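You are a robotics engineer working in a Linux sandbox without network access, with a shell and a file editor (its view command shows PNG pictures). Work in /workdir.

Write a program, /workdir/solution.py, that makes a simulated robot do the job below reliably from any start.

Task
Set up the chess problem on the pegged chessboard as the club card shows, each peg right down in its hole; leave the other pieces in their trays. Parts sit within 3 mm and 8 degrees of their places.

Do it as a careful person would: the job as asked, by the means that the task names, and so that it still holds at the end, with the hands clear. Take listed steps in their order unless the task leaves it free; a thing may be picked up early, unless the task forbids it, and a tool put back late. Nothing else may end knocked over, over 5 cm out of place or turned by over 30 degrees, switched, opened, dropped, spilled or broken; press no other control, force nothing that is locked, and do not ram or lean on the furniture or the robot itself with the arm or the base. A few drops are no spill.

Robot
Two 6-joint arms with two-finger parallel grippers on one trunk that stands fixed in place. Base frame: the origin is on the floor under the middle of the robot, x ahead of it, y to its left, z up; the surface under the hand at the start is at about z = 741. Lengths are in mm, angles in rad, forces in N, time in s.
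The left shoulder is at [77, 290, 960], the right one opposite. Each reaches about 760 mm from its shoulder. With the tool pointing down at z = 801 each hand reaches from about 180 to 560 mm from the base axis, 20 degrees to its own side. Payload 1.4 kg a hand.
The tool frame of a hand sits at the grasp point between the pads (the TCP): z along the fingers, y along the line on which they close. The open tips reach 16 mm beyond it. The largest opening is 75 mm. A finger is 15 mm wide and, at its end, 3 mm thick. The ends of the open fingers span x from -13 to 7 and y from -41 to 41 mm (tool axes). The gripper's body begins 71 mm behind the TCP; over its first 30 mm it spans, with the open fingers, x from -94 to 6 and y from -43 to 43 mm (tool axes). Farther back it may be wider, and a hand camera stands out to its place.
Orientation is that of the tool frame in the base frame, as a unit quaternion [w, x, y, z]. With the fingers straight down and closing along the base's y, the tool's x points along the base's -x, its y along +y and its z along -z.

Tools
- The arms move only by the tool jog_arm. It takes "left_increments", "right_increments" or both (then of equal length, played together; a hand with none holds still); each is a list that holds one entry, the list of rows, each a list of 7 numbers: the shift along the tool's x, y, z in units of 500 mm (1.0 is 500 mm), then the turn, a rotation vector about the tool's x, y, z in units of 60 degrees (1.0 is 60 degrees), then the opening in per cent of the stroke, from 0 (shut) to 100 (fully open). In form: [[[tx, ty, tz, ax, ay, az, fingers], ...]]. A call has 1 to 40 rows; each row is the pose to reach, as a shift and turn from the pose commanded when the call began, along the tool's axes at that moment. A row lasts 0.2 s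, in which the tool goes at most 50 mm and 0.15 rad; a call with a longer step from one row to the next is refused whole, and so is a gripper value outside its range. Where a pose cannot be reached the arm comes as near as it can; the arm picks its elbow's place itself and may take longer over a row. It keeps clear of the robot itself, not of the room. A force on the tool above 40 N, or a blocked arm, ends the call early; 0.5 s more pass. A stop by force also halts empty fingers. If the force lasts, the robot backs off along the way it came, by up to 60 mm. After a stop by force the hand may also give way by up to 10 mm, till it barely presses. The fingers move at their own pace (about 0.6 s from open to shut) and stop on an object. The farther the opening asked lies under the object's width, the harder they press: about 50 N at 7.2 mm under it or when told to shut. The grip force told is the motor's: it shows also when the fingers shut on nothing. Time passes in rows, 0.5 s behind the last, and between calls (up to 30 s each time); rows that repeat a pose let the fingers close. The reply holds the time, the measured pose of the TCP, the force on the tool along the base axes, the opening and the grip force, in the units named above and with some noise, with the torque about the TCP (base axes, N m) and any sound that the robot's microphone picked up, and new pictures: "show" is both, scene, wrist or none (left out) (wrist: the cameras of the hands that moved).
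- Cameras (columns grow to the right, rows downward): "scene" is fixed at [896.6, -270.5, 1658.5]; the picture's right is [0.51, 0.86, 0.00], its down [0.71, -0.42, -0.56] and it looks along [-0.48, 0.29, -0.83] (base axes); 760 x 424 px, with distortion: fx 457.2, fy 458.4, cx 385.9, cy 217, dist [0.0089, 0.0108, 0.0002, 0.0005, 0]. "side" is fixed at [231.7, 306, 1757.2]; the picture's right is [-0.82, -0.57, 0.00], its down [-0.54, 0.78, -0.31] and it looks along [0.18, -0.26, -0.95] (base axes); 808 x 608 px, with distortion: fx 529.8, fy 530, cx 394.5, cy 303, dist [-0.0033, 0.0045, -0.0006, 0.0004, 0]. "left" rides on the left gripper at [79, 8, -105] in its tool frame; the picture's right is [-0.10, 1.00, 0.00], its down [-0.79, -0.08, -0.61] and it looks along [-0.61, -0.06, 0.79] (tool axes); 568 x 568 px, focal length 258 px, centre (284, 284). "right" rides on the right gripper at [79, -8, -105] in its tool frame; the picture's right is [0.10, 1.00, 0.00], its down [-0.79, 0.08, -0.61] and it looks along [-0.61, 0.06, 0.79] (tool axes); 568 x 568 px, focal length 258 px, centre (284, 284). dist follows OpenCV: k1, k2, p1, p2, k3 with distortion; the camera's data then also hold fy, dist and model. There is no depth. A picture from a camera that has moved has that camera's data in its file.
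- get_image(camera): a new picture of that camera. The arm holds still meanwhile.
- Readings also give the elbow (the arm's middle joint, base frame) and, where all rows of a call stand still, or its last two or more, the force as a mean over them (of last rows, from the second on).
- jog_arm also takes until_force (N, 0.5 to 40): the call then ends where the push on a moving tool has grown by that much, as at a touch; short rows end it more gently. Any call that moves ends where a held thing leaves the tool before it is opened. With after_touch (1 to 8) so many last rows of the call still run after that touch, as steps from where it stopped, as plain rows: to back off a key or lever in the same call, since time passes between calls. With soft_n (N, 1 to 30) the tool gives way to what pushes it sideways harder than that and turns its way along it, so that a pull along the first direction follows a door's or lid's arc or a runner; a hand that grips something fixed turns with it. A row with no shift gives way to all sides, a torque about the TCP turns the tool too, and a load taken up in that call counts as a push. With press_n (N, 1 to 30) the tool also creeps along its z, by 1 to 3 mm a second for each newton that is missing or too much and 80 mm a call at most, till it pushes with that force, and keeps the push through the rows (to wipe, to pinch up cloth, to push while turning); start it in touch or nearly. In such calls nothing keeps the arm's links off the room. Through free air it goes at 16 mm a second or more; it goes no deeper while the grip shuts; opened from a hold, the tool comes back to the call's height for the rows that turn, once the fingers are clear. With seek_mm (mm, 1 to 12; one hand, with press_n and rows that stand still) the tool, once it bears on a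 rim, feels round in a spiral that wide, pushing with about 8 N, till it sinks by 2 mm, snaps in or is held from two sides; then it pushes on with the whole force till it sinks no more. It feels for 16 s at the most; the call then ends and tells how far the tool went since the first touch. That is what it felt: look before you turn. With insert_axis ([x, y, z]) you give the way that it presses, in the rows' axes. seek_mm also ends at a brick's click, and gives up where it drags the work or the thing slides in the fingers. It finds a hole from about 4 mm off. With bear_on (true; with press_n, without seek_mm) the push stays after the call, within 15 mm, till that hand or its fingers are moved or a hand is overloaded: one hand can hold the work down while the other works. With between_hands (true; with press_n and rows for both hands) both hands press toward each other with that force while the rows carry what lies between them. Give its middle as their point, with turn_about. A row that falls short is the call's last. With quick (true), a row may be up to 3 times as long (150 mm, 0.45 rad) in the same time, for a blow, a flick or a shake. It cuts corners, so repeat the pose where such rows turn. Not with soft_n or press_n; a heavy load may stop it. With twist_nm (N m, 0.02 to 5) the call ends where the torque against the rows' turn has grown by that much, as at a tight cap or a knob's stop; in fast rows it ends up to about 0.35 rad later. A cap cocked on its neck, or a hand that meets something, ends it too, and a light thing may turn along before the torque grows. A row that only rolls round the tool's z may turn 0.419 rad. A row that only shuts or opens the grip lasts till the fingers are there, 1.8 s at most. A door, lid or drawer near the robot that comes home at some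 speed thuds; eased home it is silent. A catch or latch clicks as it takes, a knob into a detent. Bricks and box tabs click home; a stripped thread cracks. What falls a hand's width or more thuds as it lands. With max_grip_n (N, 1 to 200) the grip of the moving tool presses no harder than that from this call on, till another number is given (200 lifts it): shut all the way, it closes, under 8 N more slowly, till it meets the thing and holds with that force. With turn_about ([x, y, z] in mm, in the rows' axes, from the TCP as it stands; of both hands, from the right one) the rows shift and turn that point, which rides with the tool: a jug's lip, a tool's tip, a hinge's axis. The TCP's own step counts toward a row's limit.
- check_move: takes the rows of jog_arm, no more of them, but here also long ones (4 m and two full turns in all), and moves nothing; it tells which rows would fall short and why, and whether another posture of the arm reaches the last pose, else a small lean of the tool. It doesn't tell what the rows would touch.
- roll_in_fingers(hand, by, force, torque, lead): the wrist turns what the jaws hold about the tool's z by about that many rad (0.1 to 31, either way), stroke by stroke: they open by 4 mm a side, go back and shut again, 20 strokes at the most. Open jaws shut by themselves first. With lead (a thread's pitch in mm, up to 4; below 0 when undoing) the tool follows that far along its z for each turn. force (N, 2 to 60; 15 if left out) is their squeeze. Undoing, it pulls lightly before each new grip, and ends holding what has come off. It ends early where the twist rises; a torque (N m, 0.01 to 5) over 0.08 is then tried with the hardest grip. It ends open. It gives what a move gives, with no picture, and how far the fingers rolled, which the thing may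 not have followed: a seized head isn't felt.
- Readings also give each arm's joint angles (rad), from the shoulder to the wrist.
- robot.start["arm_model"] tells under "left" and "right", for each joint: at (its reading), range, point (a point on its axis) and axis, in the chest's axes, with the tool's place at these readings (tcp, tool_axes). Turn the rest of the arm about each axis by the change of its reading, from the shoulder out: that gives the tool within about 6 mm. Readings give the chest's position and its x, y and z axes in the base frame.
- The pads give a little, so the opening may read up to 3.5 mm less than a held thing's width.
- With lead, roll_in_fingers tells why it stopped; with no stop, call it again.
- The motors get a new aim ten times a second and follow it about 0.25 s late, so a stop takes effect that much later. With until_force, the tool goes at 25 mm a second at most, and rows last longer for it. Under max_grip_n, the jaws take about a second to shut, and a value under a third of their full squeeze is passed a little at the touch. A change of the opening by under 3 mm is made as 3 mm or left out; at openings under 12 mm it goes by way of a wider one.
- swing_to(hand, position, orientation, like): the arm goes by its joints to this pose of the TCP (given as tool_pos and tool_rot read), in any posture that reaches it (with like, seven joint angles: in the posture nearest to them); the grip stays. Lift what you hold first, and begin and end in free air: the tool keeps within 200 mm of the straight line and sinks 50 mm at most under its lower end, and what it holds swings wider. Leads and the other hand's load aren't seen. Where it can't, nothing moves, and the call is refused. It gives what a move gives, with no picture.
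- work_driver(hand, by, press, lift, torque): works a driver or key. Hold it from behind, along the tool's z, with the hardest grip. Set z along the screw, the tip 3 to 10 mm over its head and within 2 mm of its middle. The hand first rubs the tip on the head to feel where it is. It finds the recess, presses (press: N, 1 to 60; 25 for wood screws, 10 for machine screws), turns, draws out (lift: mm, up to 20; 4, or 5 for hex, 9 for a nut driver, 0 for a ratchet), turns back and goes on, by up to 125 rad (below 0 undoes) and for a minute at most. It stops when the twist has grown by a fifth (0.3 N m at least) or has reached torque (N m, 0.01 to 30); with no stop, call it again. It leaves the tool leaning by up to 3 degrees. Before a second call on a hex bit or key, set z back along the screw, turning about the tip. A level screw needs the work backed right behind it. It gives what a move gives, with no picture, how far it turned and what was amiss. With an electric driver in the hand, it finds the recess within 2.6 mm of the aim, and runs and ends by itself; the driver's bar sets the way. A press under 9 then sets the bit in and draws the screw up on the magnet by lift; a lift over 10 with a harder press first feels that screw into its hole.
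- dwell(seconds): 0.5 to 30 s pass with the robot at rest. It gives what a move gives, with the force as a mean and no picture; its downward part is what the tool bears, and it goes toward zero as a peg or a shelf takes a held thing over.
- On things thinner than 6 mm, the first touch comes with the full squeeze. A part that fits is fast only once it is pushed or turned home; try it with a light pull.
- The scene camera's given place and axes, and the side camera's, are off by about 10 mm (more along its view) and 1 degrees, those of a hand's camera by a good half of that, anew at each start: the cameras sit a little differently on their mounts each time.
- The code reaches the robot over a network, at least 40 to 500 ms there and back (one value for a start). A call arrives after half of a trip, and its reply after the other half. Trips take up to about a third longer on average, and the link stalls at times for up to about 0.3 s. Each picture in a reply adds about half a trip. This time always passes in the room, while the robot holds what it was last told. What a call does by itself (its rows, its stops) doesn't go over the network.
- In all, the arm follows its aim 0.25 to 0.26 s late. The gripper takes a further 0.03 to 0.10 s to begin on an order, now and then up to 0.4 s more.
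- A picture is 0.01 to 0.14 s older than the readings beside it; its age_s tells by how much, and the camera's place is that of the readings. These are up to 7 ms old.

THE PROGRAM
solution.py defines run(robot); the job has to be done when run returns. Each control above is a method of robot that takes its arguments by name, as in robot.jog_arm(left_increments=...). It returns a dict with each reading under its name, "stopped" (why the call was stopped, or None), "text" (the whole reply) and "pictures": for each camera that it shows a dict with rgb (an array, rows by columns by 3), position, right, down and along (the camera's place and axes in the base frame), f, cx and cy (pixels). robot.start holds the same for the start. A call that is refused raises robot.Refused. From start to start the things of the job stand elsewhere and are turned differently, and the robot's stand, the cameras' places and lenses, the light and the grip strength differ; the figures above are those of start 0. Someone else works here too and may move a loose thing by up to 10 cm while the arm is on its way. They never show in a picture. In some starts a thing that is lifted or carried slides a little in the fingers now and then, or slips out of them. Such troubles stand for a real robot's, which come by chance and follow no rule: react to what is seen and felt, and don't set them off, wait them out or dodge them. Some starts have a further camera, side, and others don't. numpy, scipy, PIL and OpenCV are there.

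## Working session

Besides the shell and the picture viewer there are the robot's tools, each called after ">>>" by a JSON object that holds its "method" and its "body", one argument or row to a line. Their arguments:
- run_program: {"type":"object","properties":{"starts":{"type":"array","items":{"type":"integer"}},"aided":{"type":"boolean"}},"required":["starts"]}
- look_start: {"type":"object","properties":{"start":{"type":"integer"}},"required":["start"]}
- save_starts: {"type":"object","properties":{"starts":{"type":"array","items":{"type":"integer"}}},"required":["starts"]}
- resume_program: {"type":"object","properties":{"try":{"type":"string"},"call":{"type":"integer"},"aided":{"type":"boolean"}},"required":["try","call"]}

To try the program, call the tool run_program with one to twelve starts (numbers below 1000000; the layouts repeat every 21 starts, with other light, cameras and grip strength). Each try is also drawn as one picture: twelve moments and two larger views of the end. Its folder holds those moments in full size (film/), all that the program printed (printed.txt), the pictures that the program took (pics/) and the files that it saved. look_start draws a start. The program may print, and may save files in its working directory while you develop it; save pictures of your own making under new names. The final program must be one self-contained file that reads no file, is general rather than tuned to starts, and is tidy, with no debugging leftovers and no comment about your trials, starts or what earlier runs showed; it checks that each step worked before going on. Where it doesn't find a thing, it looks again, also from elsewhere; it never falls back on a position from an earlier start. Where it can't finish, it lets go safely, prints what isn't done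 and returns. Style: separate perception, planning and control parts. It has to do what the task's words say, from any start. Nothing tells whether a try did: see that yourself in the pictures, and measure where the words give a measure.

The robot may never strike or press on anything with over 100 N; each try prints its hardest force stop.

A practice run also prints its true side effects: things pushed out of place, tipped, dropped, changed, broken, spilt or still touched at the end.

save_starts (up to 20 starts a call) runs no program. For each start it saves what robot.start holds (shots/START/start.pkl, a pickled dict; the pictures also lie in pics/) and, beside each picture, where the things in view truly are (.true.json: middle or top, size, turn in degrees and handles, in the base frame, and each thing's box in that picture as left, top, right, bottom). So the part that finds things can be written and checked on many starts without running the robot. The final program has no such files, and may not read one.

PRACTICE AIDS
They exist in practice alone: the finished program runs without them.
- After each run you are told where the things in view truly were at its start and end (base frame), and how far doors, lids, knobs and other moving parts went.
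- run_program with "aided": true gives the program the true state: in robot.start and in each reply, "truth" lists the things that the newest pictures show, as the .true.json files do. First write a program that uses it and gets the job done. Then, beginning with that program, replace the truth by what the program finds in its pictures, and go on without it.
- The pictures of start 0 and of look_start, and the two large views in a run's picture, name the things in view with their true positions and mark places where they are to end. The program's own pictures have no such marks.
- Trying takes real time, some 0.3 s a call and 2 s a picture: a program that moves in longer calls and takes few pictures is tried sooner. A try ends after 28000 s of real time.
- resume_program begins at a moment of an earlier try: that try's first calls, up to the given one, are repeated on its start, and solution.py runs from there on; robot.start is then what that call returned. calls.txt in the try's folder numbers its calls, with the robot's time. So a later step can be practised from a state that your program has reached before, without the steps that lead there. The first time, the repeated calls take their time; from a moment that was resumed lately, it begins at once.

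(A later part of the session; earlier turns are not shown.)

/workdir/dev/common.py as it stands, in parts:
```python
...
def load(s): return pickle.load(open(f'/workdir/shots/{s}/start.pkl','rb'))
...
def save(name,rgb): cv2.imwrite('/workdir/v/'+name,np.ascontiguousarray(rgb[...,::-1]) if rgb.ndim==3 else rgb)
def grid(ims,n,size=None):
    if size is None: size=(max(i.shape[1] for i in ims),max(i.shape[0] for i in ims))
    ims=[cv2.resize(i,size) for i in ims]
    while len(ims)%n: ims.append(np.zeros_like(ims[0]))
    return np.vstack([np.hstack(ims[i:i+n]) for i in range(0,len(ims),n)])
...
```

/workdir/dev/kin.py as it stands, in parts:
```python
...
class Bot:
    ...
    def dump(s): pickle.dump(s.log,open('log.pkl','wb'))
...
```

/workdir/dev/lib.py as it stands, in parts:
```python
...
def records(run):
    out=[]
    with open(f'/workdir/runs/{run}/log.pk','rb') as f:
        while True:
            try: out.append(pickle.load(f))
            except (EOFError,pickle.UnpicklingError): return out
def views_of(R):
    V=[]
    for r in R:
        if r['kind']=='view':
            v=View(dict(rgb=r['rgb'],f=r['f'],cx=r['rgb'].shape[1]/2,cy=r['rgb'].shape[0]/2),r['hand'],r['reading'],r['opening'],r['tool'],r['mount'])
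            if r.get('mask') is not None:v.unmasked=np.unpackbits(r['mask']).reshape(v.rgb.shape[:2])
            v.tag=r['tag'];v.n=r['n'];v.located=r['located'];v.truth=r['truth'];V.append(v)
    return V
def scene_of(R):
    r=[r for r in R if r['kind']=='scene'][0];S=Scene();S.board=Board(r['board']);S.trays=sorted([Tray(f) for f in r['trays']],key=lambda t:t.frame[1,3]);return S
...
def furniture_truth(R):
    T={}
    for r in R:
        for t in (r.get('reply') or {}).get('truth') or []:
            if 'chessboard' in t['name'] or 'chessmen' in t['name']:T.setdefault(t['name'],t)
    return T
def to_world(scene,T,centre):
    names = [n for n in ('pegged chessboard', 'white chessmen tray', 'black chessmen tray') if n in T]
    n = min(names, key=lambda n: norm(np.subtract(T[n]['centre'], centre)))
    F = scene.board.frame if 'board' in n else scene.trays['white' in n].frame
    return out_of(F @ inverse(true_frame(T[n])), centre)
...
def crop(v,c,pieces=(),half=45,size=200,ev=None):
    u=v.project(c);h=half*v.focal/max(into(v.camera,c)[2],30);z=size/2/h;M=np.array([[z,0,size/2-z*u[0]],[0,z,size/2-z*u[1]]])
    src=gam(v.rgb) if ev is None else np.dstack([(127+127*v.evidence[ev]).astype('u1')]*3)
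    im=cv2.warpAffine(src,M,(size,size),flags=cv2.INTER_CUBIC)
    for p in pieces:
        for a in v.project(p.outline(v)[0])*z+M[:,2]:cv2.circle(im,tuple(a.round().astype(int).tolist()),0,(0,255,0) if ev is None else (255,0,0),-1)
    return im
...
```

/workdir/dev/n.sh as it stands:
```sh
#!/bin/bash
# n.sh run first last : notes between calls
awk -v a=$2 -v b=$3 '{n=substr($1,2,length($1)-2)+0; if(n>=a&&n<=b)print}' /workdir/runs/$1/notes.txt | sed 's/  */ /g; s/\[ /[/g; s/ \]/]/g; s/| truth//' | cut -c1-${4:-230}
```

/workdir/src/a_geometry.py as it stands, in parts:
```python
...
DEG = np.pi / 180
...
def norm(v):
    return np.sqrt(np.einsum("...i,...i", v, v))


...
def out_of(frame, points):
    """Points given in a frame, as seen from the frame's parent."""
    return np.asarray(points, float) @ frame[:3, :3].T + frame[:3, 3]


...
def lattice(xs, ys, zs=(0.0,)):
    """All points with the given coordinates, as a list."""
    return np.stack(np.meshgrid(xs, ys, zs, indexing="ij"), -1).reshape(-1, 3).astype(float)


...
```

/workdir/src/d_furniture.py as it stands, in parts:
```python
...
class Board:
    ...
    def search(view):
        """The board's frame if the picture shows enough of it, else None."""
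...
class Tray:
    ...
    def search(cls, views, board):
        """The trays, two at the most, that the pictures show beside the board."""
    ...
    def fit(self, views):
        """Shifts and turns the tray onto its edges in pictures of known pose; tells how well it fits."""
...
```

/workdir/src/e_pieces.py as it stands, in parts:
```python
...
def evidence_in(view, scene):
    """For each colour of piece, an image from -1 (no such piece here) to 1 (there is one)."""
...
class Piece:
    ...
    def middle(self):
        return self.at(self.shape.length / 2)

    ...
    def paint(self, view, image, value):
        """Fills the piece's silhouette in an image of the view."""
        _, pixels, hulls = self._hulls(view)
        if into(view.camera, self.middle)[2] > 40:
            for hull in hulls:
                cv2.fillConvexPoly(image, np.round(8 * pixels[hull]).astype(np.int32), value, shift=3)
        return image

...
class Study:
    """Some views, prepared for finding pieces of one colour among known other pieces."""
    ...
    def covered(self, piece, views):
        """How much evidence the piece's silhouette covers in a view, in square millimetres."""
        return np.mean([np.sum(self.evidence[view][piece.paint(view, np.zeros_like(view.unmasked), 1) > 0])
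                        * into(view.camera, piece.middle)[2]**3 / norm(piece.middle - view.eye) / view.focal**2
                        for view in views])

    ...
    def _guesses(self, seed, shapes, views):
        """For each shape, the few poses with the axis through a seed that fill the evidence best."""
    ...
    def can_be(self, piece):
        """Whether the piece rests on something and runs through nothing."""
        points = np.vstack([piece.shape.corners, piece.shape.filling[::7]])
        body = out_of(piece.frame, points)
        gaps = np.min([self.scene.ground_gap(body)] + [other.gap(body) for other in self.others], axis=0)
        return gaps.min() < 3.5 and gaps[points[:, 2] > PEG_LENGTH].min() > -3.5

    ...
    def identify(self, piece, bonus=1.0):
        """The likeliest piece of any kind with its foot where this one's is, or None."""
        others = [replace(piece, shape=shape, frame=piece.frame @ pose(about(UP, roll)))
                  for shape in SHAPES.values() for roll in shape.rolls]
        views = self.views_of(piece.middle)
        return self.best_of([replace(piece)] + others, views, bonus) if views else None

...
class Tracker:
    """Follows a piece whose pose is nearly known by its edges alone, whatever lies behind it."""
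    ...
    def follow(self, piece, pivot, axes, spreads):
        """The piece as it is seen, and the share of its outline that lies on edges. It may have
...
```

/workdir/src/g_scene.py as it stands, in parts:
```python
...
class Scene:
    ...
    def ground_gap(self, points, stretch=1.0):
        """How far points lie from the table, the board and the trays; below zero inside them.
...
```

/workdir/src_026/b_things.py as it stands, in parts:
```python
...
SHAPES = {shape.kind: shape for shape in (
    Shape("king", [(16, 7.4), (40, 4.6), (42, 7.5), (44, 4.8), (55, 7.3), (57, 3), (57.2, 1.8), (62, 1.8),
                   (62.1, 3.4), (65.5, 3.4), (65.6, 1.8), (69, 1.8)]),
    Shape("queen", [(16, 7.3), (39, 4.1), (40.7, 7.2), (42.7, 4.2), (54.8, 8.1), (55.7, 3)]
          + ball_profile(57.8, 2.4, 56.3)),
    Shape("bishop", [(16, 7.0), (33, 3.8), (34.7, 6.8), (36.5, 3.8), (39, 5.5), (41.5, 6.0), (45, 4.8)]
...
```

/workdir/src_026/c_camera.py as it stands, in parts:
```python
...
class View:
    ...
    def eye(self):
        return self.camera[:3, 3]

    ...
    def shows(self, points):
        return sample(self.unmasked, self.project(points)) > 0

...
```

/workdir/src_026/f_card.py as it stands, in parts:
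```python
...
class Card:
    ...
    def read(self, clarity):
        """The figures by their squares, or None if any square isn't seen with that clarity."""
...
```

```bash
cd /workdir; ls runs/*/log.pk | wc -l; du -sh runs; df -h . | tail -1; grep -c "laid black" runs/*/notes.txt | grep -v ":0" | wc -l; grep "LOSE examine" runs/02[3-8]*/notes.txt | sed 's/  */ /g' | cut -c1-200
```

```text
82
26G	runs
/dev/vda        252G   29G   53G  35% /
50
runs/023_start13/notes.txt:[381] LOSE examine white knight [544.3 141.7 753.5] tilt 97 head -159 | truth d[-16.3 -0.7 0.5] tilt 97 @381
runs/023_start13/notes.txt:[474] LOSE examine white knight [600.4 140. 752.8] tilt 96 head 177 | truth d[-1.4 -0.9 -0.2] tilt 97 @474
runs/023_start13/notes.txt:[870] LOSE examine white knight [599.8 128.9 752.9] tilt 96 head 172 | truth d[-1.8 1.5 -0.1] tilt 97 @870
runs/023_start13/notes.txt:[903] LOSE examine white knight [ 332.6 -101.2 760.5] tilt 101 head 118 | truth d[-261.2 -224.5 -16.5] tilt 101 @903
runs/023_start15/notes.txt:[92] LOSE examine black king [314.9 179.5 752.8] tilt 86 head 90 | truth d[-4.2 -7.7 2.8] tilt 93 @92
runs/023_start16/notes.txt:[204] LOSE examine black king [ 541.2 -148.1 754.6] tilt 92 head -179 | truth d[ 0.1 -2.9 -0.4] tilt 93 @204
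runs/023_start16/notes.txt:[299] LOSE examine black king [354.7 9.3 755.8] tilt 92 head 120 | truth d[ 9.9 -7.1 -1.2] tilt 114 @299
runs/023_start16/notes.txt:[329] LOSE examine black king [356.2 11. 757. ] tilt 86 head 120 | truth d[8.5 0.7 1. ] tilt 114 @329
runs/023_start16/notes.txt:[713] LOSE examine white queen [529.4 282.4 754.7] tilt 91 head 167 | truth d[ 2.8 9. -0.3] tilt 92 @713
runs/023_start17/notes.txt:[82] LOSE examine black king [301.1 178.8 751.5] tilt 87 head -90 | truth d[-5.9 0.2 2.5] tilt 93 @82
runs/023_start17/notes.txt:[437] LOSE examine white queen [325.1 41. 750.9] tilt 92 head -61 | truth d[6. 4.9 0.9] tilt 92 @437
runs/023_start17/notes.txt:[555] LOSE examine white king [411. 448.8 754.3] tilt 93 head -132 | truth d[ -0.8 -22.5 0.3] tilt 93 @555
runs/023_start17/notes.txt:[585] LOSE examine white king [326.7 40.8 755.6] tilt 79 head 90 | truth d[-7.6 -2.8 6.6] tilt 93 @585
runs/023_start19/notes.txt:[77] LOSE examine black king [ 547.6 -295.6 753.8] tilt 93 head 167 | truth d[ 3.6 12. -1.2] tilt 93 @77
runs/023_start19/notes.txt:[105] LOSE examine black king [362. 76.8 749.6] tilt 92 head -120 | truth d[-7.6 4. 0.6] tilt 93 @105
runs/023_start19/notes.txt:[297] LOSE examine black pawn [539. -26.3 749.1] tilt 100 head 96 | truth d[51.5 3.2 0.1] tilt 100 @297
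runs/023_start19/notes.txt:[445] LOSE examine white knight [374.4 216.2 751.2] tilt 99 head -90 | truth d[ 4.3 -0.6 2.2] tilt 97 @445
runs/023_start20/notes.txt:[94] LOSE examine black king [ 363.8 -106.8 751.7] tilt 86 head 120 | truth d[-0.5 4. 2.7] tilt 93 @94
runs/023_start20/notes.txt:[488] LOSE examine white rook [510.5 360.3 770.2] tilt 0 head -85 | truth d[ 0.2 -0.2 -0.8] tilt 0 @488
runs/023_start20/notes.txt:[488] LOSE examine white king [460.2 319.5 754.3] tilt 93 head 87 | truth d[15.3 -5.8 0.3] tilt 93 @488
runs/023_start20/notes.txt:[488] LOSE examine white pawn [460.1 225.4 765.6] tilt 0 head -92 | truth d[ 8.5 -65.3 11.6] tilt 100 @488
runs/023_start20/notes.txt:[623] LOSE examine white pawn [438.3 259.2 754.6] tilt 99 head -144 | truth d[ 4.6 35.7 0.6] tilt 100 @623
runs/023_start20/notes.txt:[656] LOSE examine white pawn [361.1 35. 753.5] tilt 86 head -150 | truth d[-9.8 0.6 4.5] tilt 100 @656
runs/023_start5/notes.txt:[163] LOSE examine black rook [368.2 247.1 750. ] tilt 93 head 60 | truth d[12. -6.5 0. ] tilt 92 @163
runs/023_start6/notes.txt:[482] LOSE examine white queen [713.1 358.2 754.1] tilt 92 head 52 | truth d[-5.6 3. -0.9] tilt 92 @482
runs/023_start6/notes.txt:[529] LOSE examine white queen [721.1 353.1 754.8] tilt 95 head 60 | truth d[-4.8 -6.9 -0.2] tilt 92 @529
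runs/023_start6/notes.txt:[549] LOSE examine white queen [725.5 360. 753.9] tilt 92 head 52 | truth d[-5.3 3.2 -1.1] tilt 92 @549
runs/023_start6/notes.txt:[569] LOSE examine white queen [730.3 356.5 754.2] tilt 93 head 65 | truth d[ 0.9 9.6 -0.8] tilt 92 @569
runs/025_start13/notes.txt:[314] LOSE examine white knight [544.5 142.2 753.4] tilt 97 head -160 | truth d[ 4.4 -10.3 0.4] tilt 97 @314
runs/025_start13/notes.txt:[341] LOSE examine white knight [541.4 151.7 753.3] tilt 97 head -170 | truth d[29.5 11.2 0.3] tilt 98 @341
runs/025_start23/notes.txt:[87] LOSE examine black king [316.9 68.4 749. ] tilt 93 head -90 | truth d[-4.9 1.4 -0. ] tilt 93 @87
runs/025_start30/notes.txt:[276] LOSE examine black rook [333.3 80.7 750.8] tilt 93 head 60 | truth d[-4.8 0.6 0.8] tilt 92 @276
runs/025_start39/notes.txt:[191] LOSE examine black king [374.4 165. 757.8] tilt 81 head -90 | truth d[-1.5 6.9 8.8] tilt 93 @191
runs/026_start13/notes.txt:[321] LOSE examine white knight [543.5 143. 753.4] tilt 97 head -160 | truth d[ 0.3 -7.5 0.4] tilt 97 @321
runs/026_start13/notes.txt:[348] LOSE examine white knight [544.6 151.1 753. ] tilt 97 head -167 | truth d[15.7 9.5 -0. ] tilt 98 @348
runs/026_start13/notes.txt:[377] LOSE examine white knight [530.5 141.8 753.5] tilt 97 head -157 | truth d[ 4.4 -10.7 0.5] tilt 97 @377
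runs/026_start13/notes.txt:[405] LOSE examine white knight [526.5 152.4 753.4] tilt 97 head -169 | truth d[12.8 9.7 0.4] tilt 97 @405
runs/026_start13/notes.txt:[433] LOSE examine white knight [513.7 142.7 753.4] tilt 97 head -155 | truth d[ 5.6 -8.7 0.4] tilt 97 @433
runs/026_start13/notes.txt:[463] LOSE examine white knight [508.2 151.4 753.5] tilt 98 head -169 | truth d[8.7 7.7 0.5] tilt 97 @463
runs/026_start13/notes.txt:[579] LOSE examine white pawn [331.3 -88.9 750. ] tilt 94 head 121 | truth d[-4.2 -6.2 1. ] tilt 100 @579
runs/026_start13/notes.txt:[937] LOSE examine white knight [328.3 -91.3 765. ] tilt 99 head -90 | truth d[46.6 19.5 17. ] tilt 97 @937
runs/026_start21/notes.txt:[100] LOSE examine black king [350.8 -57.1 749.1] tilt 93 head 120 | truth d[ 4.9 -0.6 -0.9] tilt 93 @100
runs/026_start21/notes.txt:[363] LOSE examine white knight [651.6 389. 752.9] tilt 98 head -78 | truth d[-4.3 -8.9 -1.1] tilt 97 @363
runs/026_start26/notes.txt:[566] LOSE examine white knight [671.2 514. 759.2] tilt 68 head 151 | truth d[ 3.6 6.5 -1.8] tilt 63 @566
runs/026_start26/notes.txt:[626] LOSE examine black king [346.6 109.5 751.8] tilt 87 head -90 | truth d[ 5.6 -0.5 2.8] tilt 93 @626
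runs/026_start38/notes.txt:[92] LOSE examine black king [302. 179.7 754.3] tilt 78 head -90 | truth d[-9.6 1.3 4.3] tilt 93 @92
runs/026_start38/notes.txt:[235] LOSE examine black rook [326.1 41.5 750.7] tilt 93 head -120 | truth d[-5. 2.8 0.7] tilt 92 @235
runs/026_start38/notes.txt:[477] LOSE examine white queen [326.1 42.6 756. ] tilt 106 head -90 | truth d[-7.2 -4. 6. ] tilt 92 @477
runs/026_start39/notes.txt:[177] LOSE examine black king [375.2 164.9 757.6] tilt 80 head -90 | truth d[-2.8 6.7 8.6] tilt 93 @177
runs/026_start40/notes.txt:[87] LOSE examine black king [363.3 76.3 749.2] tilt 93 head -120 | truth d[-4.4 5.3 0.2] tilt 93 @87
runs/026_start40/notes.txt:[384] LOSE examine white knight [373.6 216.3 751.5] tilt 99 head -90 | truth d[5.8 0.3 3.5] tilt 97 @384
runs/028_start100/notes.txt:[254] LOSE examine black rook [354.2 147.5 749.7] tilt 93 head 90 | truth d[-6.3 -1.4 -0.3] tilt 92 @254
runs/028_start101/notes.txt:[117] LOSE examine black king [327.1 40.4 750.8] tilt 87 head -120 | truth d[-5.2 2.7 1.8] tilt 93 @117
runs/028_start102/notes.txt:[226] LOSE examine black king [374.9 166.6 754.1] tilt 88 head -90 | truth d[-5. 10.9 4.1] tilt 93 @226
runs/028_start102/notes.txt:[495] LOSE examine black pawn [349.3 24.4 752.4] tilt 85 head -30 | truth d[-1.4 7.4 2.4] tilt 100 @495
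runs/028_start102/notes.txt:[518] LOSE examine black pawn [351.2 24.7 750.1] tilt 100 head -120 | truth d[-5.6 3.8 0.1] tilt 100 @518
runs/028_start103/notes.txt:[107] LOSE examine black king [360.6 79. 750.4] tilt 92 head -120 | truth d[-2.9 5.7 0.4] tilt 93 @107
runs/028_start103/notes.txt:[443] LOSE examine white knight [371. 217.5 751.7] tilt 99 head -90 | truth d[6.4 0.2 2.7] tilt 97 @443
runs/028_start105/notes.txt:[102] LOSE examine black king [ 481.6 -399.4 753.6] tilt 94 head -3 | truth d[51.2 -7.1 -0.4] tilt 93 @102
runs/028_start105/notes.txt:[131] LOSE examine black king [352.5 -55.7 749.6] tilt 94 head 120 | truth d[-3.1 -1.4 0.6] tilt 93 @131
runs/028_start105/notes.txt:[375] LOSE examine white knight [654. 387.4 752.7] tilt 99 head -78 | truth d[-4.5 13.1 -0.3] tilt 97 @375
runs/028_start105/notes.txt:[402] LOSE examine white knight [660. 373.7 752.2] tilt 99 head -73 | truth d[-7.7 12.2 -0.8] tilt 97 @402
runs/028_start105/notes.txt:[433] LOSE examine white knight [350.7 -56.5 751.2] tilt 99 head 120 | truth d[-12.8 -5.3 3.2] tilt 97 @433
runs/028_start106/notes.txt:[91] LOSE examine black king [337.6 -51. 748.9] tilt 93 head 90 | truth d[-3.5 3. -1.1] tilt 93 @91
runs/028_start107/notes.txt:[152] LOSE examine black king [319.2 70.3 749.3] tilt 93 head -90 | truth d[-5.5 1.8 -0.7] tilt 93 @152
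runs/028_start108/notes.txt:[295] LOSE examine black king [299.8 130.7 751.7] tilt 87 head -90 | truth d[ 0.5 -7.3 1.7] tilt 93 @295
runs/028_start108/notes.txt:[656] LOSE examine white queen [300.8 130.5 749.5] tilt 92 head 90 | truth d[16.7 -3.2 -0.5] tilt 92 @656
runs/028_start110/notes.txt:[98] LOSE examine white queen [369.6 245.7 750.9] tilt 92 head 90 | truth d[15.1 1. 0.9] tilt 92 @98
runs/028_start29/notes.txt:[119] LOSE examine black king [348.5 -32.4 749.9] tilt 93 head 120 | truth d[ 6.6 1.4 -0.1] tilt 93 @119
runs/028_start29/notes.txt:[255] LOSE examine black rook [333.6 105.3 750.9] tilt 93 head -90 | truth d[-6.7 -0.9 0.9] tilt 92 @255
runs/028_start29/notes.txt:[419] LOSE examine white knight [642.6 380.7 752.9] tilt 98 head -59 | truth d[ 9.1 8.6 -1.1] tilt 97 @419
runs/028_start29/notes.txt:[520] LOSE examine white queen [550.4 295.5 754.5] tilt 93 head 3 | truth d[-0.9 6. -0.5] tilt 92 @520
```

```bash
cd /workdir/dev; export OMP_NUM_THREADS=1 OPENBLAS_NUM_THREADS=1; mkdir -p ../cloth; cat > ex_cloth.py <<'E'
"extract the examine views that follow a laying down"
from lib import *
import re
for run in sys.argv[1:]:
    notes=open(f'/workdir/runs/{run}/notes.txt').read()
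    L=[(int(m[1]),m[2],m[3]) for m in re.finditer(r'\[(\d+)\]\s+laid (\w+) (\w+)',notes)]
    if not L: continue
    R=records(run);sc=[r for r in R if r['kind']=='scene'];T=furniture_truth(R)
    for n,c,k in L:
        vs=[r for r in R if r['kind']=='view' and r['tag']=='examine' and n<r['n']<=n+9][:2]
        if len(vs)<2: continue
        s=[x for x in sc if x['call']<=n][-1:]
        pickle.dump(dict(R=s+vs,T=T,name=(c,k)),open(f'/workdir/cloth/{run}_{n}.pk','wb'))
E
(python ex_cloth.py $(ls ../runs | grep -E "^02[358]") &  python ex_cloth.py $(ls ../runs | grep -E "^02[246]"); wait); ls ../cloth | wc -l
```

```text
137
```

```bash
cd /workdir/dev; export OMP_NUM_THREADS=1 OPENBLAS_NUM_THREADS=1; cat > q52.py <<'E'
"search for laid pieces on the cloth dataset: q52.py part"
from lib import *
if len(sys.argv)>2: exec(open(sys.argv[2]).read())
F=sorted(glob.glob('/workdir/cloth/*.pk'))[int(sys.argv[1])::2]
for f in F:
    d=pickle.load(open(f,'rb'));S=scene_of(d['R']);vs=views_of(d['R']);c,k=d['name']
    ts=[to_world(S,d['T'],t['centre']) for v in vs for t in v.truth if t['name']==f'{c} pegged {k}']
    ts=[t for t in ts if t[0]<430 and abs(t[1])<300]
    if not ts: continue
    t=ts[0];spots=lattice(*[np.arange(-120,121,3)]*2);t0=time.time()
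    st=Study(S,vs,c,[]);st.SURE_FIT=st.GOOD_FIT=0.3
    P=st.search(t+spots[norm(spots)<50],[SHAPES[k]],2)
    P=sorted(P,key=lambda p:norm(p.middle-t))
    print(os.path.basename(f)[:-3],c,k,*(['%.2f'%P[0].agreement,P[0].shape.kind==k,'%.1f'%norm(P[0].middle-t)] if P else [0,False,99]),len(P),'%.1f'%(time.time()-t0),flush=True)
E
(python q52.py 0 > /tmp/a0 & python q52.py 1 > /tmp/a1; wait); cat /tmp/a0 /tmp/a1 | sort -k4,4n > /tmp/base52; wc -l /tmp/base52; head -30 /tmp/base52; awk '$6>3||$5=="False"' /tmp/base52
```

```text
137 /tmp/base52
023_start13_898 white knight 0 False 99 0 1.1
023_start16_200 black rook 0 False 99 0 0.5
025_start16_99 black rook 0 False 99 0 0.6
026_start16_97 black rook 0 False 99 0 0.5
028_start100_103 black rook 0 False 99 0 0.5
023_start16_325 black king 0.35 True 9.9 2 1.1
028_start106_87 black king 0.38 False 8.2 1 0.8
028_start105_127 black king 0.49 True 5.0 1 0.7
026_start40_82 black king 0.58 False 4.6 1 0.7
023_start6_349 white knight 0.66 True 0.7 1 0.8
023_start14_77 black king 0.69 True 1.0 1 0.9
025_start13_366 white knight 0.69 True 2.7 1 0.8
025_start13_133 black king 0.70 True 1.3 1 0.8
023_start13_128 black king 0.71 True 2.1 1 1.1
026_start13_126 black king 0.72 True 1.2 1 0.8
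028_start105_428 white knight 0.72 True 2.3 1 0.9
023_start15_415 white knight 0.73 True 1.1 1 0.9
025_start23_82 black king 0.73 True 1.7 1 0.7
028_start102_690 white queen 0.73 True 0.8 1 0.8
028_start29_437 white knight 0.73 True 2.3 1 0.8
026_start40_279 black pawn 0.74 True 1.0 1 0.6
028_start102_221 black king 0.74 True 0.8 1 0.7
023_start14_311 white knight 0.75 True 0.8 1 1.0
026_start13_932 white knight 0.75 True 1.3 1 0.8
026_start31_89 black king 0.75 True 1.2 1 0.6
023_start13_658 white pawn 0.76 True 2.2 1 0.9
023_start16_294 black king 0.76 True 1.2 1 0.7
023_start5_159 black rook 0.76 True 1.6 1 0.6
028_start102_763 white pawn 0.76 True 0.8 1 0.7
023_start15_184 black rook 0.77 True 0.8 1 0.7
023_start13_898 white knight 0 False 99 0 1.1
023_start16_200 black rook 0 False 99 0 0.5
025_start16_99 black rook 0 False 99 0 0.6
026_start16_97 black rook 0 False 99 0 0.5
028_start100_103 black rook 0 False 99 0 0.5
023_start16_325 black king 0.35 True 9.9 2 1.1
028_start106_87 black king 0.38 False 8.2 1 0.8
028_start105_127 black king 0.49 True 5.0 1 0.7
026_start40_82 black king 0.58 False 4.6 1 0.7
```

```bash
cd /workdir/dev; export OMP_NUM_THREADS=1 OPENBLAS_NUM_THREADS=1; cat > pa1.py <<'E'
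def best_of(self, pieces, views, bonus=1.0):
    best, most = None, 40.0
    for piece in pieces:
        piece.agreement = self.fit(piece, self.COARSE[2:] + self.FINE[2:])
        if 0.25 < piece.agreement < 0.62:
            piece.agreement = self.fit(piece, [(r,True) for r in (6,6,5,5,4,3,2,2)])
        score = piece.agreement * self.covered(piece, views) * (bonus if piece is pieces[0] else 1.0)
        if piece.agreement > self.GOOD_FIT and score > most and self.can_be(piece):
            best, most = piece, score
    return best
Study.best_of=best_of
E
(python q52.py 0 pa1.py > /tmp/a0 & python q52.py 1 pa1.py > /tmp/a1; wait); cat /tmp/a0 /tmp/a1 | sort -k4,4n > /tmp/v52; head -16 /tmp/v52; echo; awk '$6>3||$5=="False"' /tmp/v52
```

```text
023_start13_898 white knight 0 False 99 0 0.9
023_start16_200 black rook 0 False 99 0 0.5
025_start16_99 black rook 0 False 99 0 0.5
026_start16_97 black rook 0 False 99 0 0.5
028_start100_103 black rook 0 False 99 0 0.4
028_start106_87 black king 0.34 True 7.3 1 1.1
023_start16_325 black king 0.40 False 16.9 1 1.2
023_start6_349 white knight 0.66 True 0.7 1 1.0
023_start14_77 black king 0.69 True 1.0 1 1.0
025_start13_366 white knight 0.69 True 2.7 1 1.0
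025_start13_133 black king 0.70 True 1.3 1 1.1
023_start13_128 black king 0.71 True 2.1 1 1.0
026_start13_126 black king 0.72 True 1.2 1 0.9
028_start105_428 white knight 0.72 True 2.3 1 1.0
023_start15_415 white knight 0.73 True 1.1 1 0.9
025_start23_82 black king 0.73 True 1.7 1 0.8

023_start13_898 white knight 0 False 99 0 0.9
023_start16_200 black rook 0 False 99 0 0.5
025_start16_99 black rook 0 False 99 0 0.5
026_start16_97 black rook 0 False 99 0 0.5
028_start100_103 black rook 0 False 99 0 0.4
028_start106_87 black king 0.34 True 7.3 1 1.1
023_start16_325 black king 0.40 False 16.9 1 1.2
```

```bash
cd /workdir/dev; export OMP_NUM_THREADS=1 OPENBLAS_NUM_THREADS=1; cat > pa2.py <<'E'
def best_at(self, seed, shapes):
    views, ranked = self.views_of(seed), []
    for piece in self._guesses(seed, shapes, views) if len(views) > 1 else ():
        ranked.append((self.fit(piece, self.COARSE, most=4) * self.covered(piece, views[:4]), piece))
    pieces=[piece for _, piece in sorted(ranked, key=lambda entry: -entry[0])[:4]]
    best = self.best_of(pieces, views)
    if pieces and (best is None or best.agreement<0.62):
        pieces=[Tracker(self.scene,views[:4],p).follow(p,p.middle,np.eye(3),np.array([3,3,2.5,5*DEG,5*DEG,5*DEG]))[0] for p in pieces[:2]]
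        best=self.best_of(pieces+[best]*bool(best),views)
    return best and self.identify(best)
Study.best_at=best_at
E
(python q52.py 0 pa2.py > /tmp/a0 & python q52.py 1 pa2.py > /tmp/a1; wait); cat /tmp/a0 /tmp/a1 | sort -k4,4n > /tmp/v52; head -12 /tmp/v52; echo; awk '$6>3||$5=="False"' /tmp/v52
```

```text
023_start13_898 white knight 0 False 99 0 2.8
023_start16_200 black rook 0 False 99 0 0.5
025_start16_99 black rook 0 False 99 0 0.5
026_start16_97 black rook 0 False 99 0 0.5
028_start100_103 black rook 0 False 99 0 0.5
028_start106_87 black king 0.58 True 0.9 1 3.3
023_start6_349 white knight 0.66 True 0.7 1 0.8
023_start14_77 black king 0.69 True 1.0 1 1.8
025_start13_366 white knight 0.69 True 2.7 1 0.8
025_start13_133 black king 0.70 True 1.3 1 2.7
023_start13_128 black king 0.71 True 2.1 1 2.8
026_start13_126 black king 0.72 True 1.2 1 1.6

023_start13_898 white knight 0 False 99 0 2.8
023_start16_200 black rook 0 False 99 0 0.5
025_start16_99 black rook 0 False 99 0 0.5
026_start16_97 black rook 0 False 99 0 0.5
028_start100_103 black rook 0 False 99 0 0.5
```

```bash
cd /workdir/dev; export OMP_NUM_THREADS=1 OPENBLAS_NUM_THREADS=1; mkdir -p ../surv; cat > ex_surv.py <<'E'
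from lib import *
for run in sys.argv[1:]:
    R=records(run);sc=[r for r in R if r['kind']=='scene'][:1]
    vs=[r for r in R if r['kind']=='view' and r['tag']=='survey'][:16]
    if sc and len(vs)==16: pickle.dump(dict(R=sc+vs,T=furniture_truth(R)),open(f'/workdir/surv/{run}.pk','wb'))
E
(python ex_surv.py $(ls ../runs | grep -E "^028") &  python ex_surv.py $(ls ../runs | grep -E "^026"); wait); ls ../surv | wc -l
cat > q53.py <<'E'
"q53.py part [patch]: replay the first surveys"
from lib import *
if len(sys.argv)>2: exec(open(sys.argv[2]).read())
ALL=[]
_b=Study.best_at
def b(s,*a):
    p=_b(s,*a)
    if p:ALL.append(p)
    return p
Study.best_at=b
for f in sorted(glob.glob('/workdir/surv/*.pk'))[int(sys.argv[1])::2]:
    d=pickle.load(open(f,'rb'));R,T=d['R'],d['T'];S=scene_of(R);V=views_of(R);t0=time.time();del ALL[:]
    TT=[t for v in V for t in v.truth if ' pegged ' in t['name']]
    for tray,vs in zip(S.trays[::-1],(V[:8],V[8:])):
        vs=[v for v in vs if v.located]
        S.search(vs,out_of(tray.frame, lattice(np.arange(-215, 216, 3), np.arange(-230, 165, 3))),True)
    D=lambda p:min([norm(to_world(S,T,t['centre'])-p.middle) for t in TT if t['name']==f'{p.colour} pegged {p.shape.kind}']+[999])
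    good=[p for p in S.pieces if D(p)<4]
    print(os.path.basename(f)[:-3],len(S.pieces),len(good),'min %.2f'%min(p.agreement for p in good),'false:',*[f"{p} {p.agreement:.2f} {p.middle.round()}{'!!'*(p in S.pieces)}" for p in ALL if D(p)>=4],f'{time.time()-t0:.0f}s',flush=True)
E
(python q53.py 0 > /tmp/a0 & python q53.py 1 > /tmp/a1; wait); cat /tmp/a0 /tmp/a1 | sort > /tmp/base53; cat /tmp/base53
```

```text
21
026_start13 12 12 min 0.69 false: 20s
026_start16 12 12 min 0.63 false: white knight 0.53 [726. 602. 753.] 25s
026_start21 12 12 min 0.71 false: 27s
026_start26 12 12 min 0.67 false: 27s
026_start31 12 12 min 0.66 false: 25s
026_start38 12 12 min 0.67 false: 21s
026_start39 12 12 min 0.70 false: 29s
026_start40 12 12 min 0.72 false: 28s
026_start6 12 12 min 0.70 false: 26s
028_start100 12 12 min 0.68 false: 23s
028_start101 12 12 min 0.68 false: 20s
028_start102 12 12 min 0.57 false: 37s
028_start103 11 11 min 0.67 false: 35s
028_start104 12 12 min 0.64 false: 31s
028_start105 12 12 min 0.66 false: 29s
028_start106 12 12 min 0.68 false: 33s
028_start107 12 12 min 0.67 false: 27s
028_start108 12 12 min 0.68 false: white knight 0.51 [695. 591. 756.] white knight 0.55 [700. 577. 751.] white knight 0.51 [694. 593. 755.] white knight 0.52 [705. 604. 749.] 27s
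028_start109 12 12 min 0.71 false: 19s
028_start110 12 12 min 0.68 false: 25s
028_start29 12 12 min 0.62 false: 21s
```

```bash
cd /workdir/dev; export OMP_NUM_THREADS=1 OPENBLAS_NUM_THREADS=1; (python q53.py 0 pa2.py > /tmp/b0 & python q53.py 1 pa2.py > /tmp/b1; wait); cat /tmp/b0 /tmp/b1 | sort
```

```text
026_start13 12 12 min 0.69 false: 21s
026_start16 12 12 min 0.63 false: white knight 0.52 [724. 604. 757.] white knight 0.52 [727. 602. 752.] 38s
026_start21 12 12 min 0.71 false: 43s
026_start26 12 12 min 0.67 false: 43s
026_start31 12 12 min 0.67 false: 37s
026_start38 12 12 min 0.67 false: 21s
026_start39 12 12 min 0.70 false: 40s
026_start40 12 12 min 0.72 false: 39s
026_start6 12 12 min 0.70 false: 44s
028_start100 12 12 min 0.68 false: 40s
028_start101 12 12 min 0.68 false: 26s
028_start102 12 12 min 0.57 false: 89s
028_start103 11 11 min 0.67 false: 66s
028_start104 12 12 min 0.64 false: 51s
028_start105 12 12 min 0.66 false: 46s
028_start106 12 12 min 0.68 false: 56s
028_start107 12 12 min 0.67 false: 45s
028_start108 12 12 min 0.68 false: white knight 0.53 [702. 580. 750.] white knight 0.53 [696. 596. 754.] white knight 0.53 [706. 607. 748.] 45s
028_start109 12 12 min 0.71 false: 22s
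028_start110 12 12 min 0.68 false: 45s
028_start29 12 12 min 0.61 false: 35s
```

```bash
cd /workdir/dev; export OMP_NUM_THREADS=1 OPENBLAS_NUM_THREADS=1; cat > q54.py <<'E'
from lib import *
exec(open('pa2.py').read())
ims=[]
for run in sys.argv[1:]:
    d=pickle.load(open(f'/workdir/surv/{run}.pk','rb'));R,T=d['R'],d['T'];S=scene_of(R);V=views_of(R)
    TT={(t['name'],round(t['centre'][0]/10)):t for v in V for t in v.truth if ' pegged ' in t['name']}
    for tray,vs in zip(S.trays[::-1],(V[:8],V[8:])):
        print([int(v.located) for v in vs])
        vs=[v for v in vs if v.located]
        S.search(vs,out_of(tray.frame, lattice(np.arange(-215, 216, 3), np.arange(-230, 165, 3))),True)
    for t in TT.values():
        c=to_world(S,T,t['centre']);p=min(S.pieces,key=lambda p:norm(p.middle-c));ok=norm(p.middle-c)<4
        if not ok or p.agreement<0.64:
            print(run,t['name'],c,t['tilt'],ok,p.agreement)
            col=t['name'].split()[0]
            vs=sorted([v for v in V if v.located and v.shows(c[None]).all()],key=lambda v:norm(v.eye-c))[:4]
            for v in (vs*4)[:4]: evidence_in(v,S);ims+=[crop(v,c,[p]*ok,size=190),crop(v,c,[],size=190,ev=col)]
save('q50.png',grid(ims,8,(190,190)))
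E
sed -i 's/\[p\]\*ok/[p]*int(ok)/' q54.py; python q54.py 028_start102 028_start103 028_start29
```

```text
[1, 1, 1, 1, 1, 1, 1, 1]
[1, 1, 1, 1, 1, 1, 1, 1]
028_start102 black pegged king [ 535.75 -141.48  758.  ] 73 True 0.5720078477624204
[1, 1, 1, 1, 1, 1, 1, 1]
[1, 1, 1, 1, 1, 1, 1, 1]
028_start103 white pegged knight [679.13 488.43 754.  ] 97 False 0.6678604743487795
[1, 1, 1, 1, 1, 1, 1, 1]
[1, 1, 1, 1, 1, 1, 1, 1]
028_start29 white pegged bishop [597.22 454.18 775.  ] 0 True 0.6132361451924888
```

View /workdir/v/q50.png

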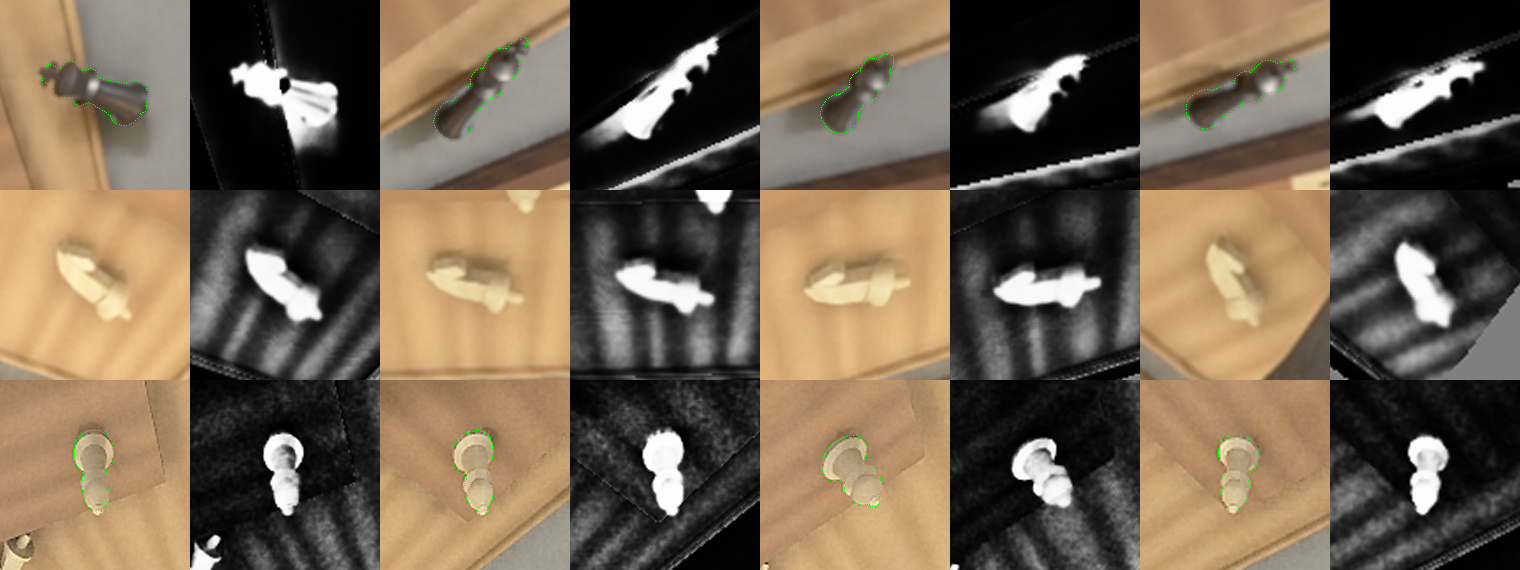

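```bash
cd /workdir/dev; export OMP_NUM_THREADS=1 OPENBLAS_NUM_THREADS=1; cat > q55.py <<'E'
from lib import *
_b=Study.best_at
def b(s,seed,sh):
    p=_b(s,seed,sh);print(s.colour,seed,p,p and round(p.agreement,2),'ground',s.scene.ground_gap(seed[None]));return p
Study.best_at=b
d=pickle.load(open(f'/workdir/surv/028_start103.pk','rb'));R,T=d['R'],d['T'];S=scene_of(R);V=views_of(R)
print(S.trays[1].frame)
S.search(V[:8],out_of(S.trays[1].frame, lattice(np.arange(-215, 216, 3), np.arange(-230, 165, 3))),True)
save('q50.png',grid([v.rgb for v in V[:8:3]]+[np.dstack([(127+127*v.evidence['white']).astype('u1')]*3) for v in V[:8:3]],3,(480,480)))
E
python q55.py; ./n.sh 028_start103 0 2000 | grep -n "white knight" | head -5
```

```text
[[ -0.05   1.     0.   596.48]
 [ -1.    -0.05   0.   444.63]
 [  0.     0.     1.   741.  ]
 [  0.     0.     0.     1.  ]]
white [472.62 470.77 760.  ] white pawn 0.79 ground [14.]
white [485.83 434.07 757.  ] white king 0.83 ground [11.]
white [580.41 342.29 760.  ] white queen 0.8 ground [13.15]
white [531.48 506.91 769.  ] white rook 0.73 ground [11.]
white [603.39 503.36 763.  ] white bishop 0.67 ground [5.]
white [674.27 478.83 757.  ] white knight 0.55 ground [11.]
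white [681.15 496.51 760.  ] white knight 0.55 ground [14.]
white [661.99 473.43 766.  ] white knight 0.55 ground [20.]
white [693.43 501.91 751.  ] white knight 0.56 ground [5.]
white [689.69 487.08 751.  ] None None ground [5.]
white [665.72 488.26 766.  ] None None ground [20.]
116:[405] found white knight [678.9 488.5 753.6] tilt 97 head -112  d[-0.2 0.1 -0.4] tilt 97 @405
118:[413] PLAN T white knight [678.4 488.8 753.3] tilt 96 head -112  d[-0.6 0.1 -0.7] tilt 97 @413 risk 6.5 left s 24.4 open 67 [671.7 491.5 765.7] tilt 44 head -22 roll -0 skew -84 pad [3.4 -0. 13.9] to [372. 216.8 748.8]
123:[439] laid white knight [371. 217.5 751.7] tilt 99 head -90  d[6.4 0.2 2.7] tilt 97 @439
125:[443] LOSE examine white knight [371. 217.5 751.7] tilt 99 head -90  d[6.4 0.2 2.7] tilt 97 @443
126:[443] found white knight [364.7 218.7 748.8] tilt 97 head -86  d[0.1 1.4 -0.2] tilt 97 @443
```

View /workdir/v/q50.png

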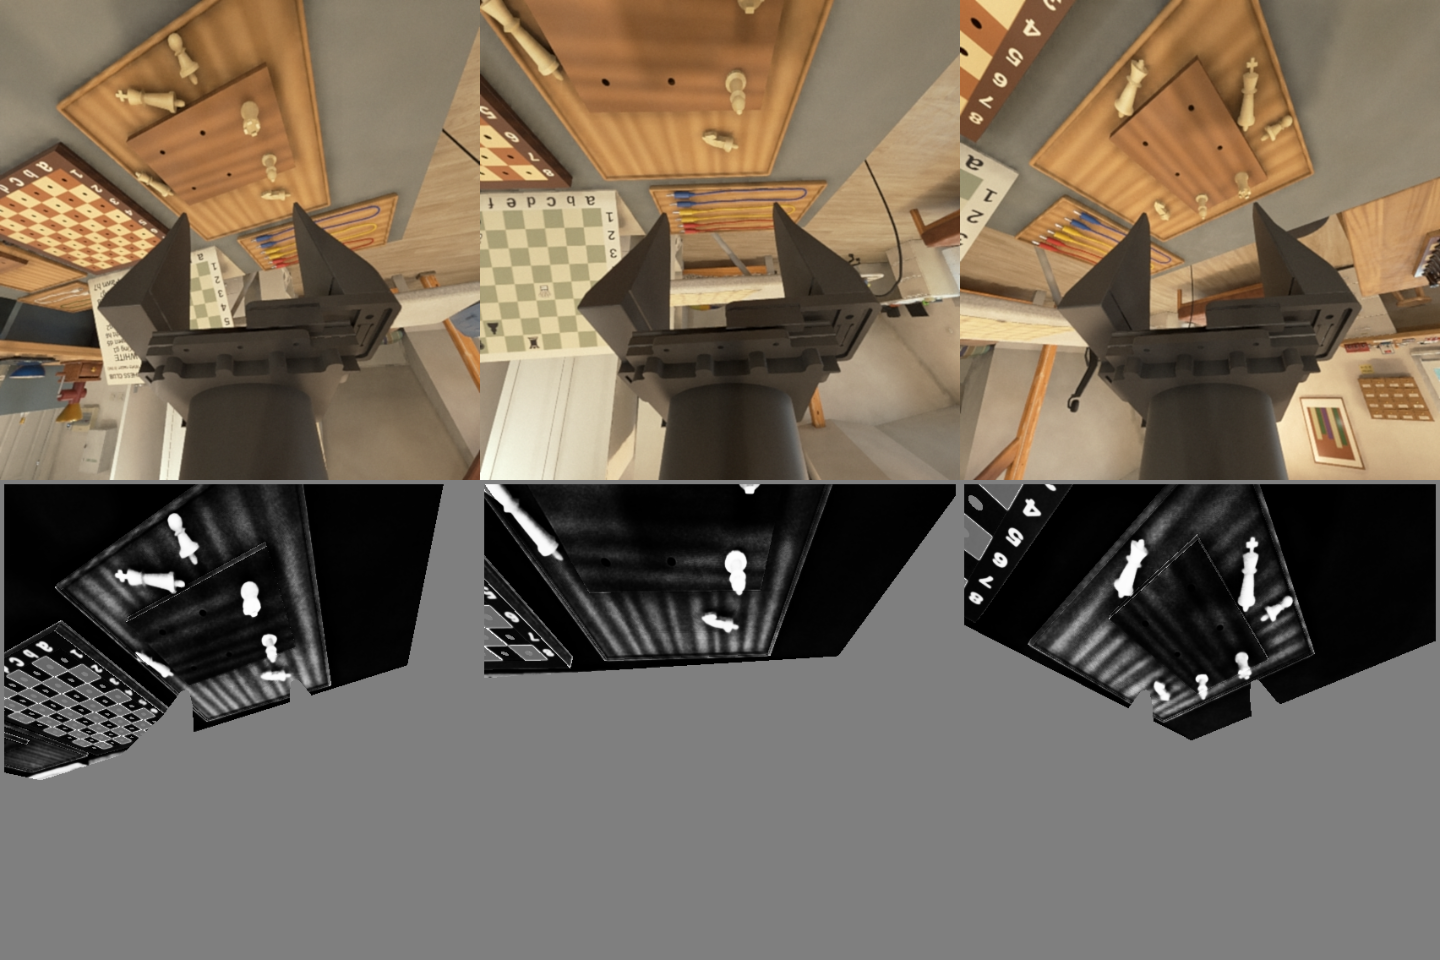

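```bash
cd /workdir/dev; export OMP_NUM_THREADS=1 OPENBLAS_NUM_THREADS=1; cat > q56.py <<'E'
from lib import *
exec(open('pa2.py').read())
Study.GOOD_FIT=0.42
ALL=[]
def standout(s,p):
    o=[]
    for v in s.views_of(p.middle):
        m=p.paint(v,np.zeros_like(v.unmasked),1);ring=cv2.dilate(m,np.ones((11,11),np.uint8))-m
        o.append((s.evidence[v][m>0].mean(),s.evidence[v][ring>0].mean()))
    return np.mean(o,0)
_b=Study.best_at
def b(s,*a):
    p=_b(s,*a)
    if p:ALL.append((p,standout(s,p)))
    return p
Study.best_at=b
for f in sorted(glob.glob('/workdir/surv/*.pk'))[int(sys.argv[1])::2]:
    d=pickle.load(open(f,'rb'));R,T=d['R'],d['T'];S=scene_of(R);V=views_of(R);t0=time.time();del ALL[:]
    TT=[t for v in V for t in v.truth if ' pegged ' in t['name']]
    for tray,vs in zip(S.trays[::-1],(V[:8],V[8:])):
        vs=[v for v in vs if v.located]
        S.search(vs,out_of(tray.frame, lattice(np.arange(-215, 216, 3), np.arange(-230, 165, 3))),True)
    D=lambda p:min([norm(to_world(S,T,t['centre'])-p.middle) for t in TT if t['name']==f'{p.colour} pegged {p.shape.kind}']+[999])
    for p,o in ALL:print(os.path.basename(f)[:-3],p,int(D(p)<4),'%.2f %.2f %.2f'%(p.agreement,*o),*p.middle.round(),flush=True)
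E
(python q56.py 0 > /tmp/b0 & python q56.py 1 > /tmp/b1; wait); cat /tmp/b0 /tmp/b1 | awk '$4==0' | sort -k5,5nr | head -24; echo; cat /tmp/b0 /tmp/b1 | awk '$4==1{print $0, $6-$7}' | sort -k11,11n | head -12;  echo; cat /tmp/b0 /tmp/b1 | awk '$4==1{print $0, $6-$7}' | sort -k5,5n | head -12
```

```text
028_start108 white knight 0 0.53 0.63 -0.26 702.0 580.0 750.0
028_start108 white knight 0 0.53 0.70 -0.24 706.0 607.0 748.0
026_start16 white knight 0 0.52 0.91 -0.01 727.0 602.0 752.0
026_start16 white knight 0 0.49 0.62 -0.23 736.0 330.0 751.0
028_start107 white knight 0 0.49 0.50 -0.24 694.0 459.0 751.0
026_start16 white knight 0 0.48 0.62 -0.15 736.0 499.0 753.0
026_start16 white queen 0 0.48 0.91 -0.07 719.0 603.0 759.0
028_start108 white king 0 0.48 0.63 -0.27 701.0 585.0 753.0
028_start29 white knight 0 0.48 0.40 -0.62 641.0 377.0 759.0
028_start108 white king 0 0.47 0.62 -0.27 701.0 585.0 752.0
028_start107 white knight 0 0.46 0.60 0.06 685.0 626.0 757.0
026_start16 white knight 0 0.45 0.51 0.01 733.0 484.0 756.0
026_start31 white knight 0 0.45 0.54 -0.32 725.0 375.0 748.0
028_start100 white knight 0 0.44 0.77 -0.08 715.0 606.0 752.0

028_start104 white pawn 1 0.64 0.28 -0.64 462.0 227.0 766.0 0.92
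026_start6 white pawn 1 0.70 0.39 -0.59 501.0 488.0 766.0 0.98
026_start38 white pawn 1 0.67 0.29 -0.70 416.0 519.0 766.0 0.99
028_start102 white pawn 1 0.78 0.27 -0.75 475.0 303.0 754.0 1.02
028_start110 white knight 1 0.80 0.43 -0.63 671.0 512.0 760.0 1.06
028_start29 white knight 1 0.75 0.30 -0.78 641.0 381.0 753.0 1.08
026_start21 white knight 1 0.77 0.35 -0.74 652.0 389.0 752.0 1.09
026_start39 white pawn 1 0.79 0.33 -0.76 476.0 303.0 754.0 1.09
028_start29 black rook 1 0.76 0.48 -0.62 472.0 -415.0 750.0 1.1
028_start100 white king 1 0.74 0.25 -0.86 407.0 478.0 754.0 1.11
028_start101 white pawn 1 0.68 0.40 -0.73 413.0 519.0 766.0 1.13
028_start103 black pawn 1 0.77 0.78 -0.35 538.0 -26.0 749.0 1.13

028_start102 black king 1 0.52 0.51 -0.71 535.0 -141.0 756.0 1.22
028_start103 white knight 1 0.55 0.63 -0.60 680.0 489.0 754.0 1.23
028_start103 white knight 1 0.55 0.63 -0.60 680.0 489.0 754.0 1.23
028_start103 white knight 1 0.56 0.63 -0.60 680.0 489.0 753.0 1.23
028_start103 white knight 1 0.56 0.63 -0.60 680.0 489.0 753.0 1.23
028_start102 black king 1 0.57 0.50 -0.70 535.0 -141.0 756.0 1.2
028_start102 black king 1 0.57 0.50 -0.70 535.0 -141.0 756.0 1.2
028_start102 black king 1 0.57 0.50 -0.70 535.0 -141.0 756.0 1.2
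028_start102 black king 1 0.57 0.50 -0.71 535.0 -141.0 756.0 1.21
028_start29 white bishop 1 0.61 0.61 -0.80 597.0 454.0 775.0 1.41
026_start16 white bishop 1 0.63 0.57 -0.85 547.0 452.0 775.0 1.42
028_start104 white pawn 1 0.64 0.28 -0.64 462.0 227.0 766.0 0.92
```

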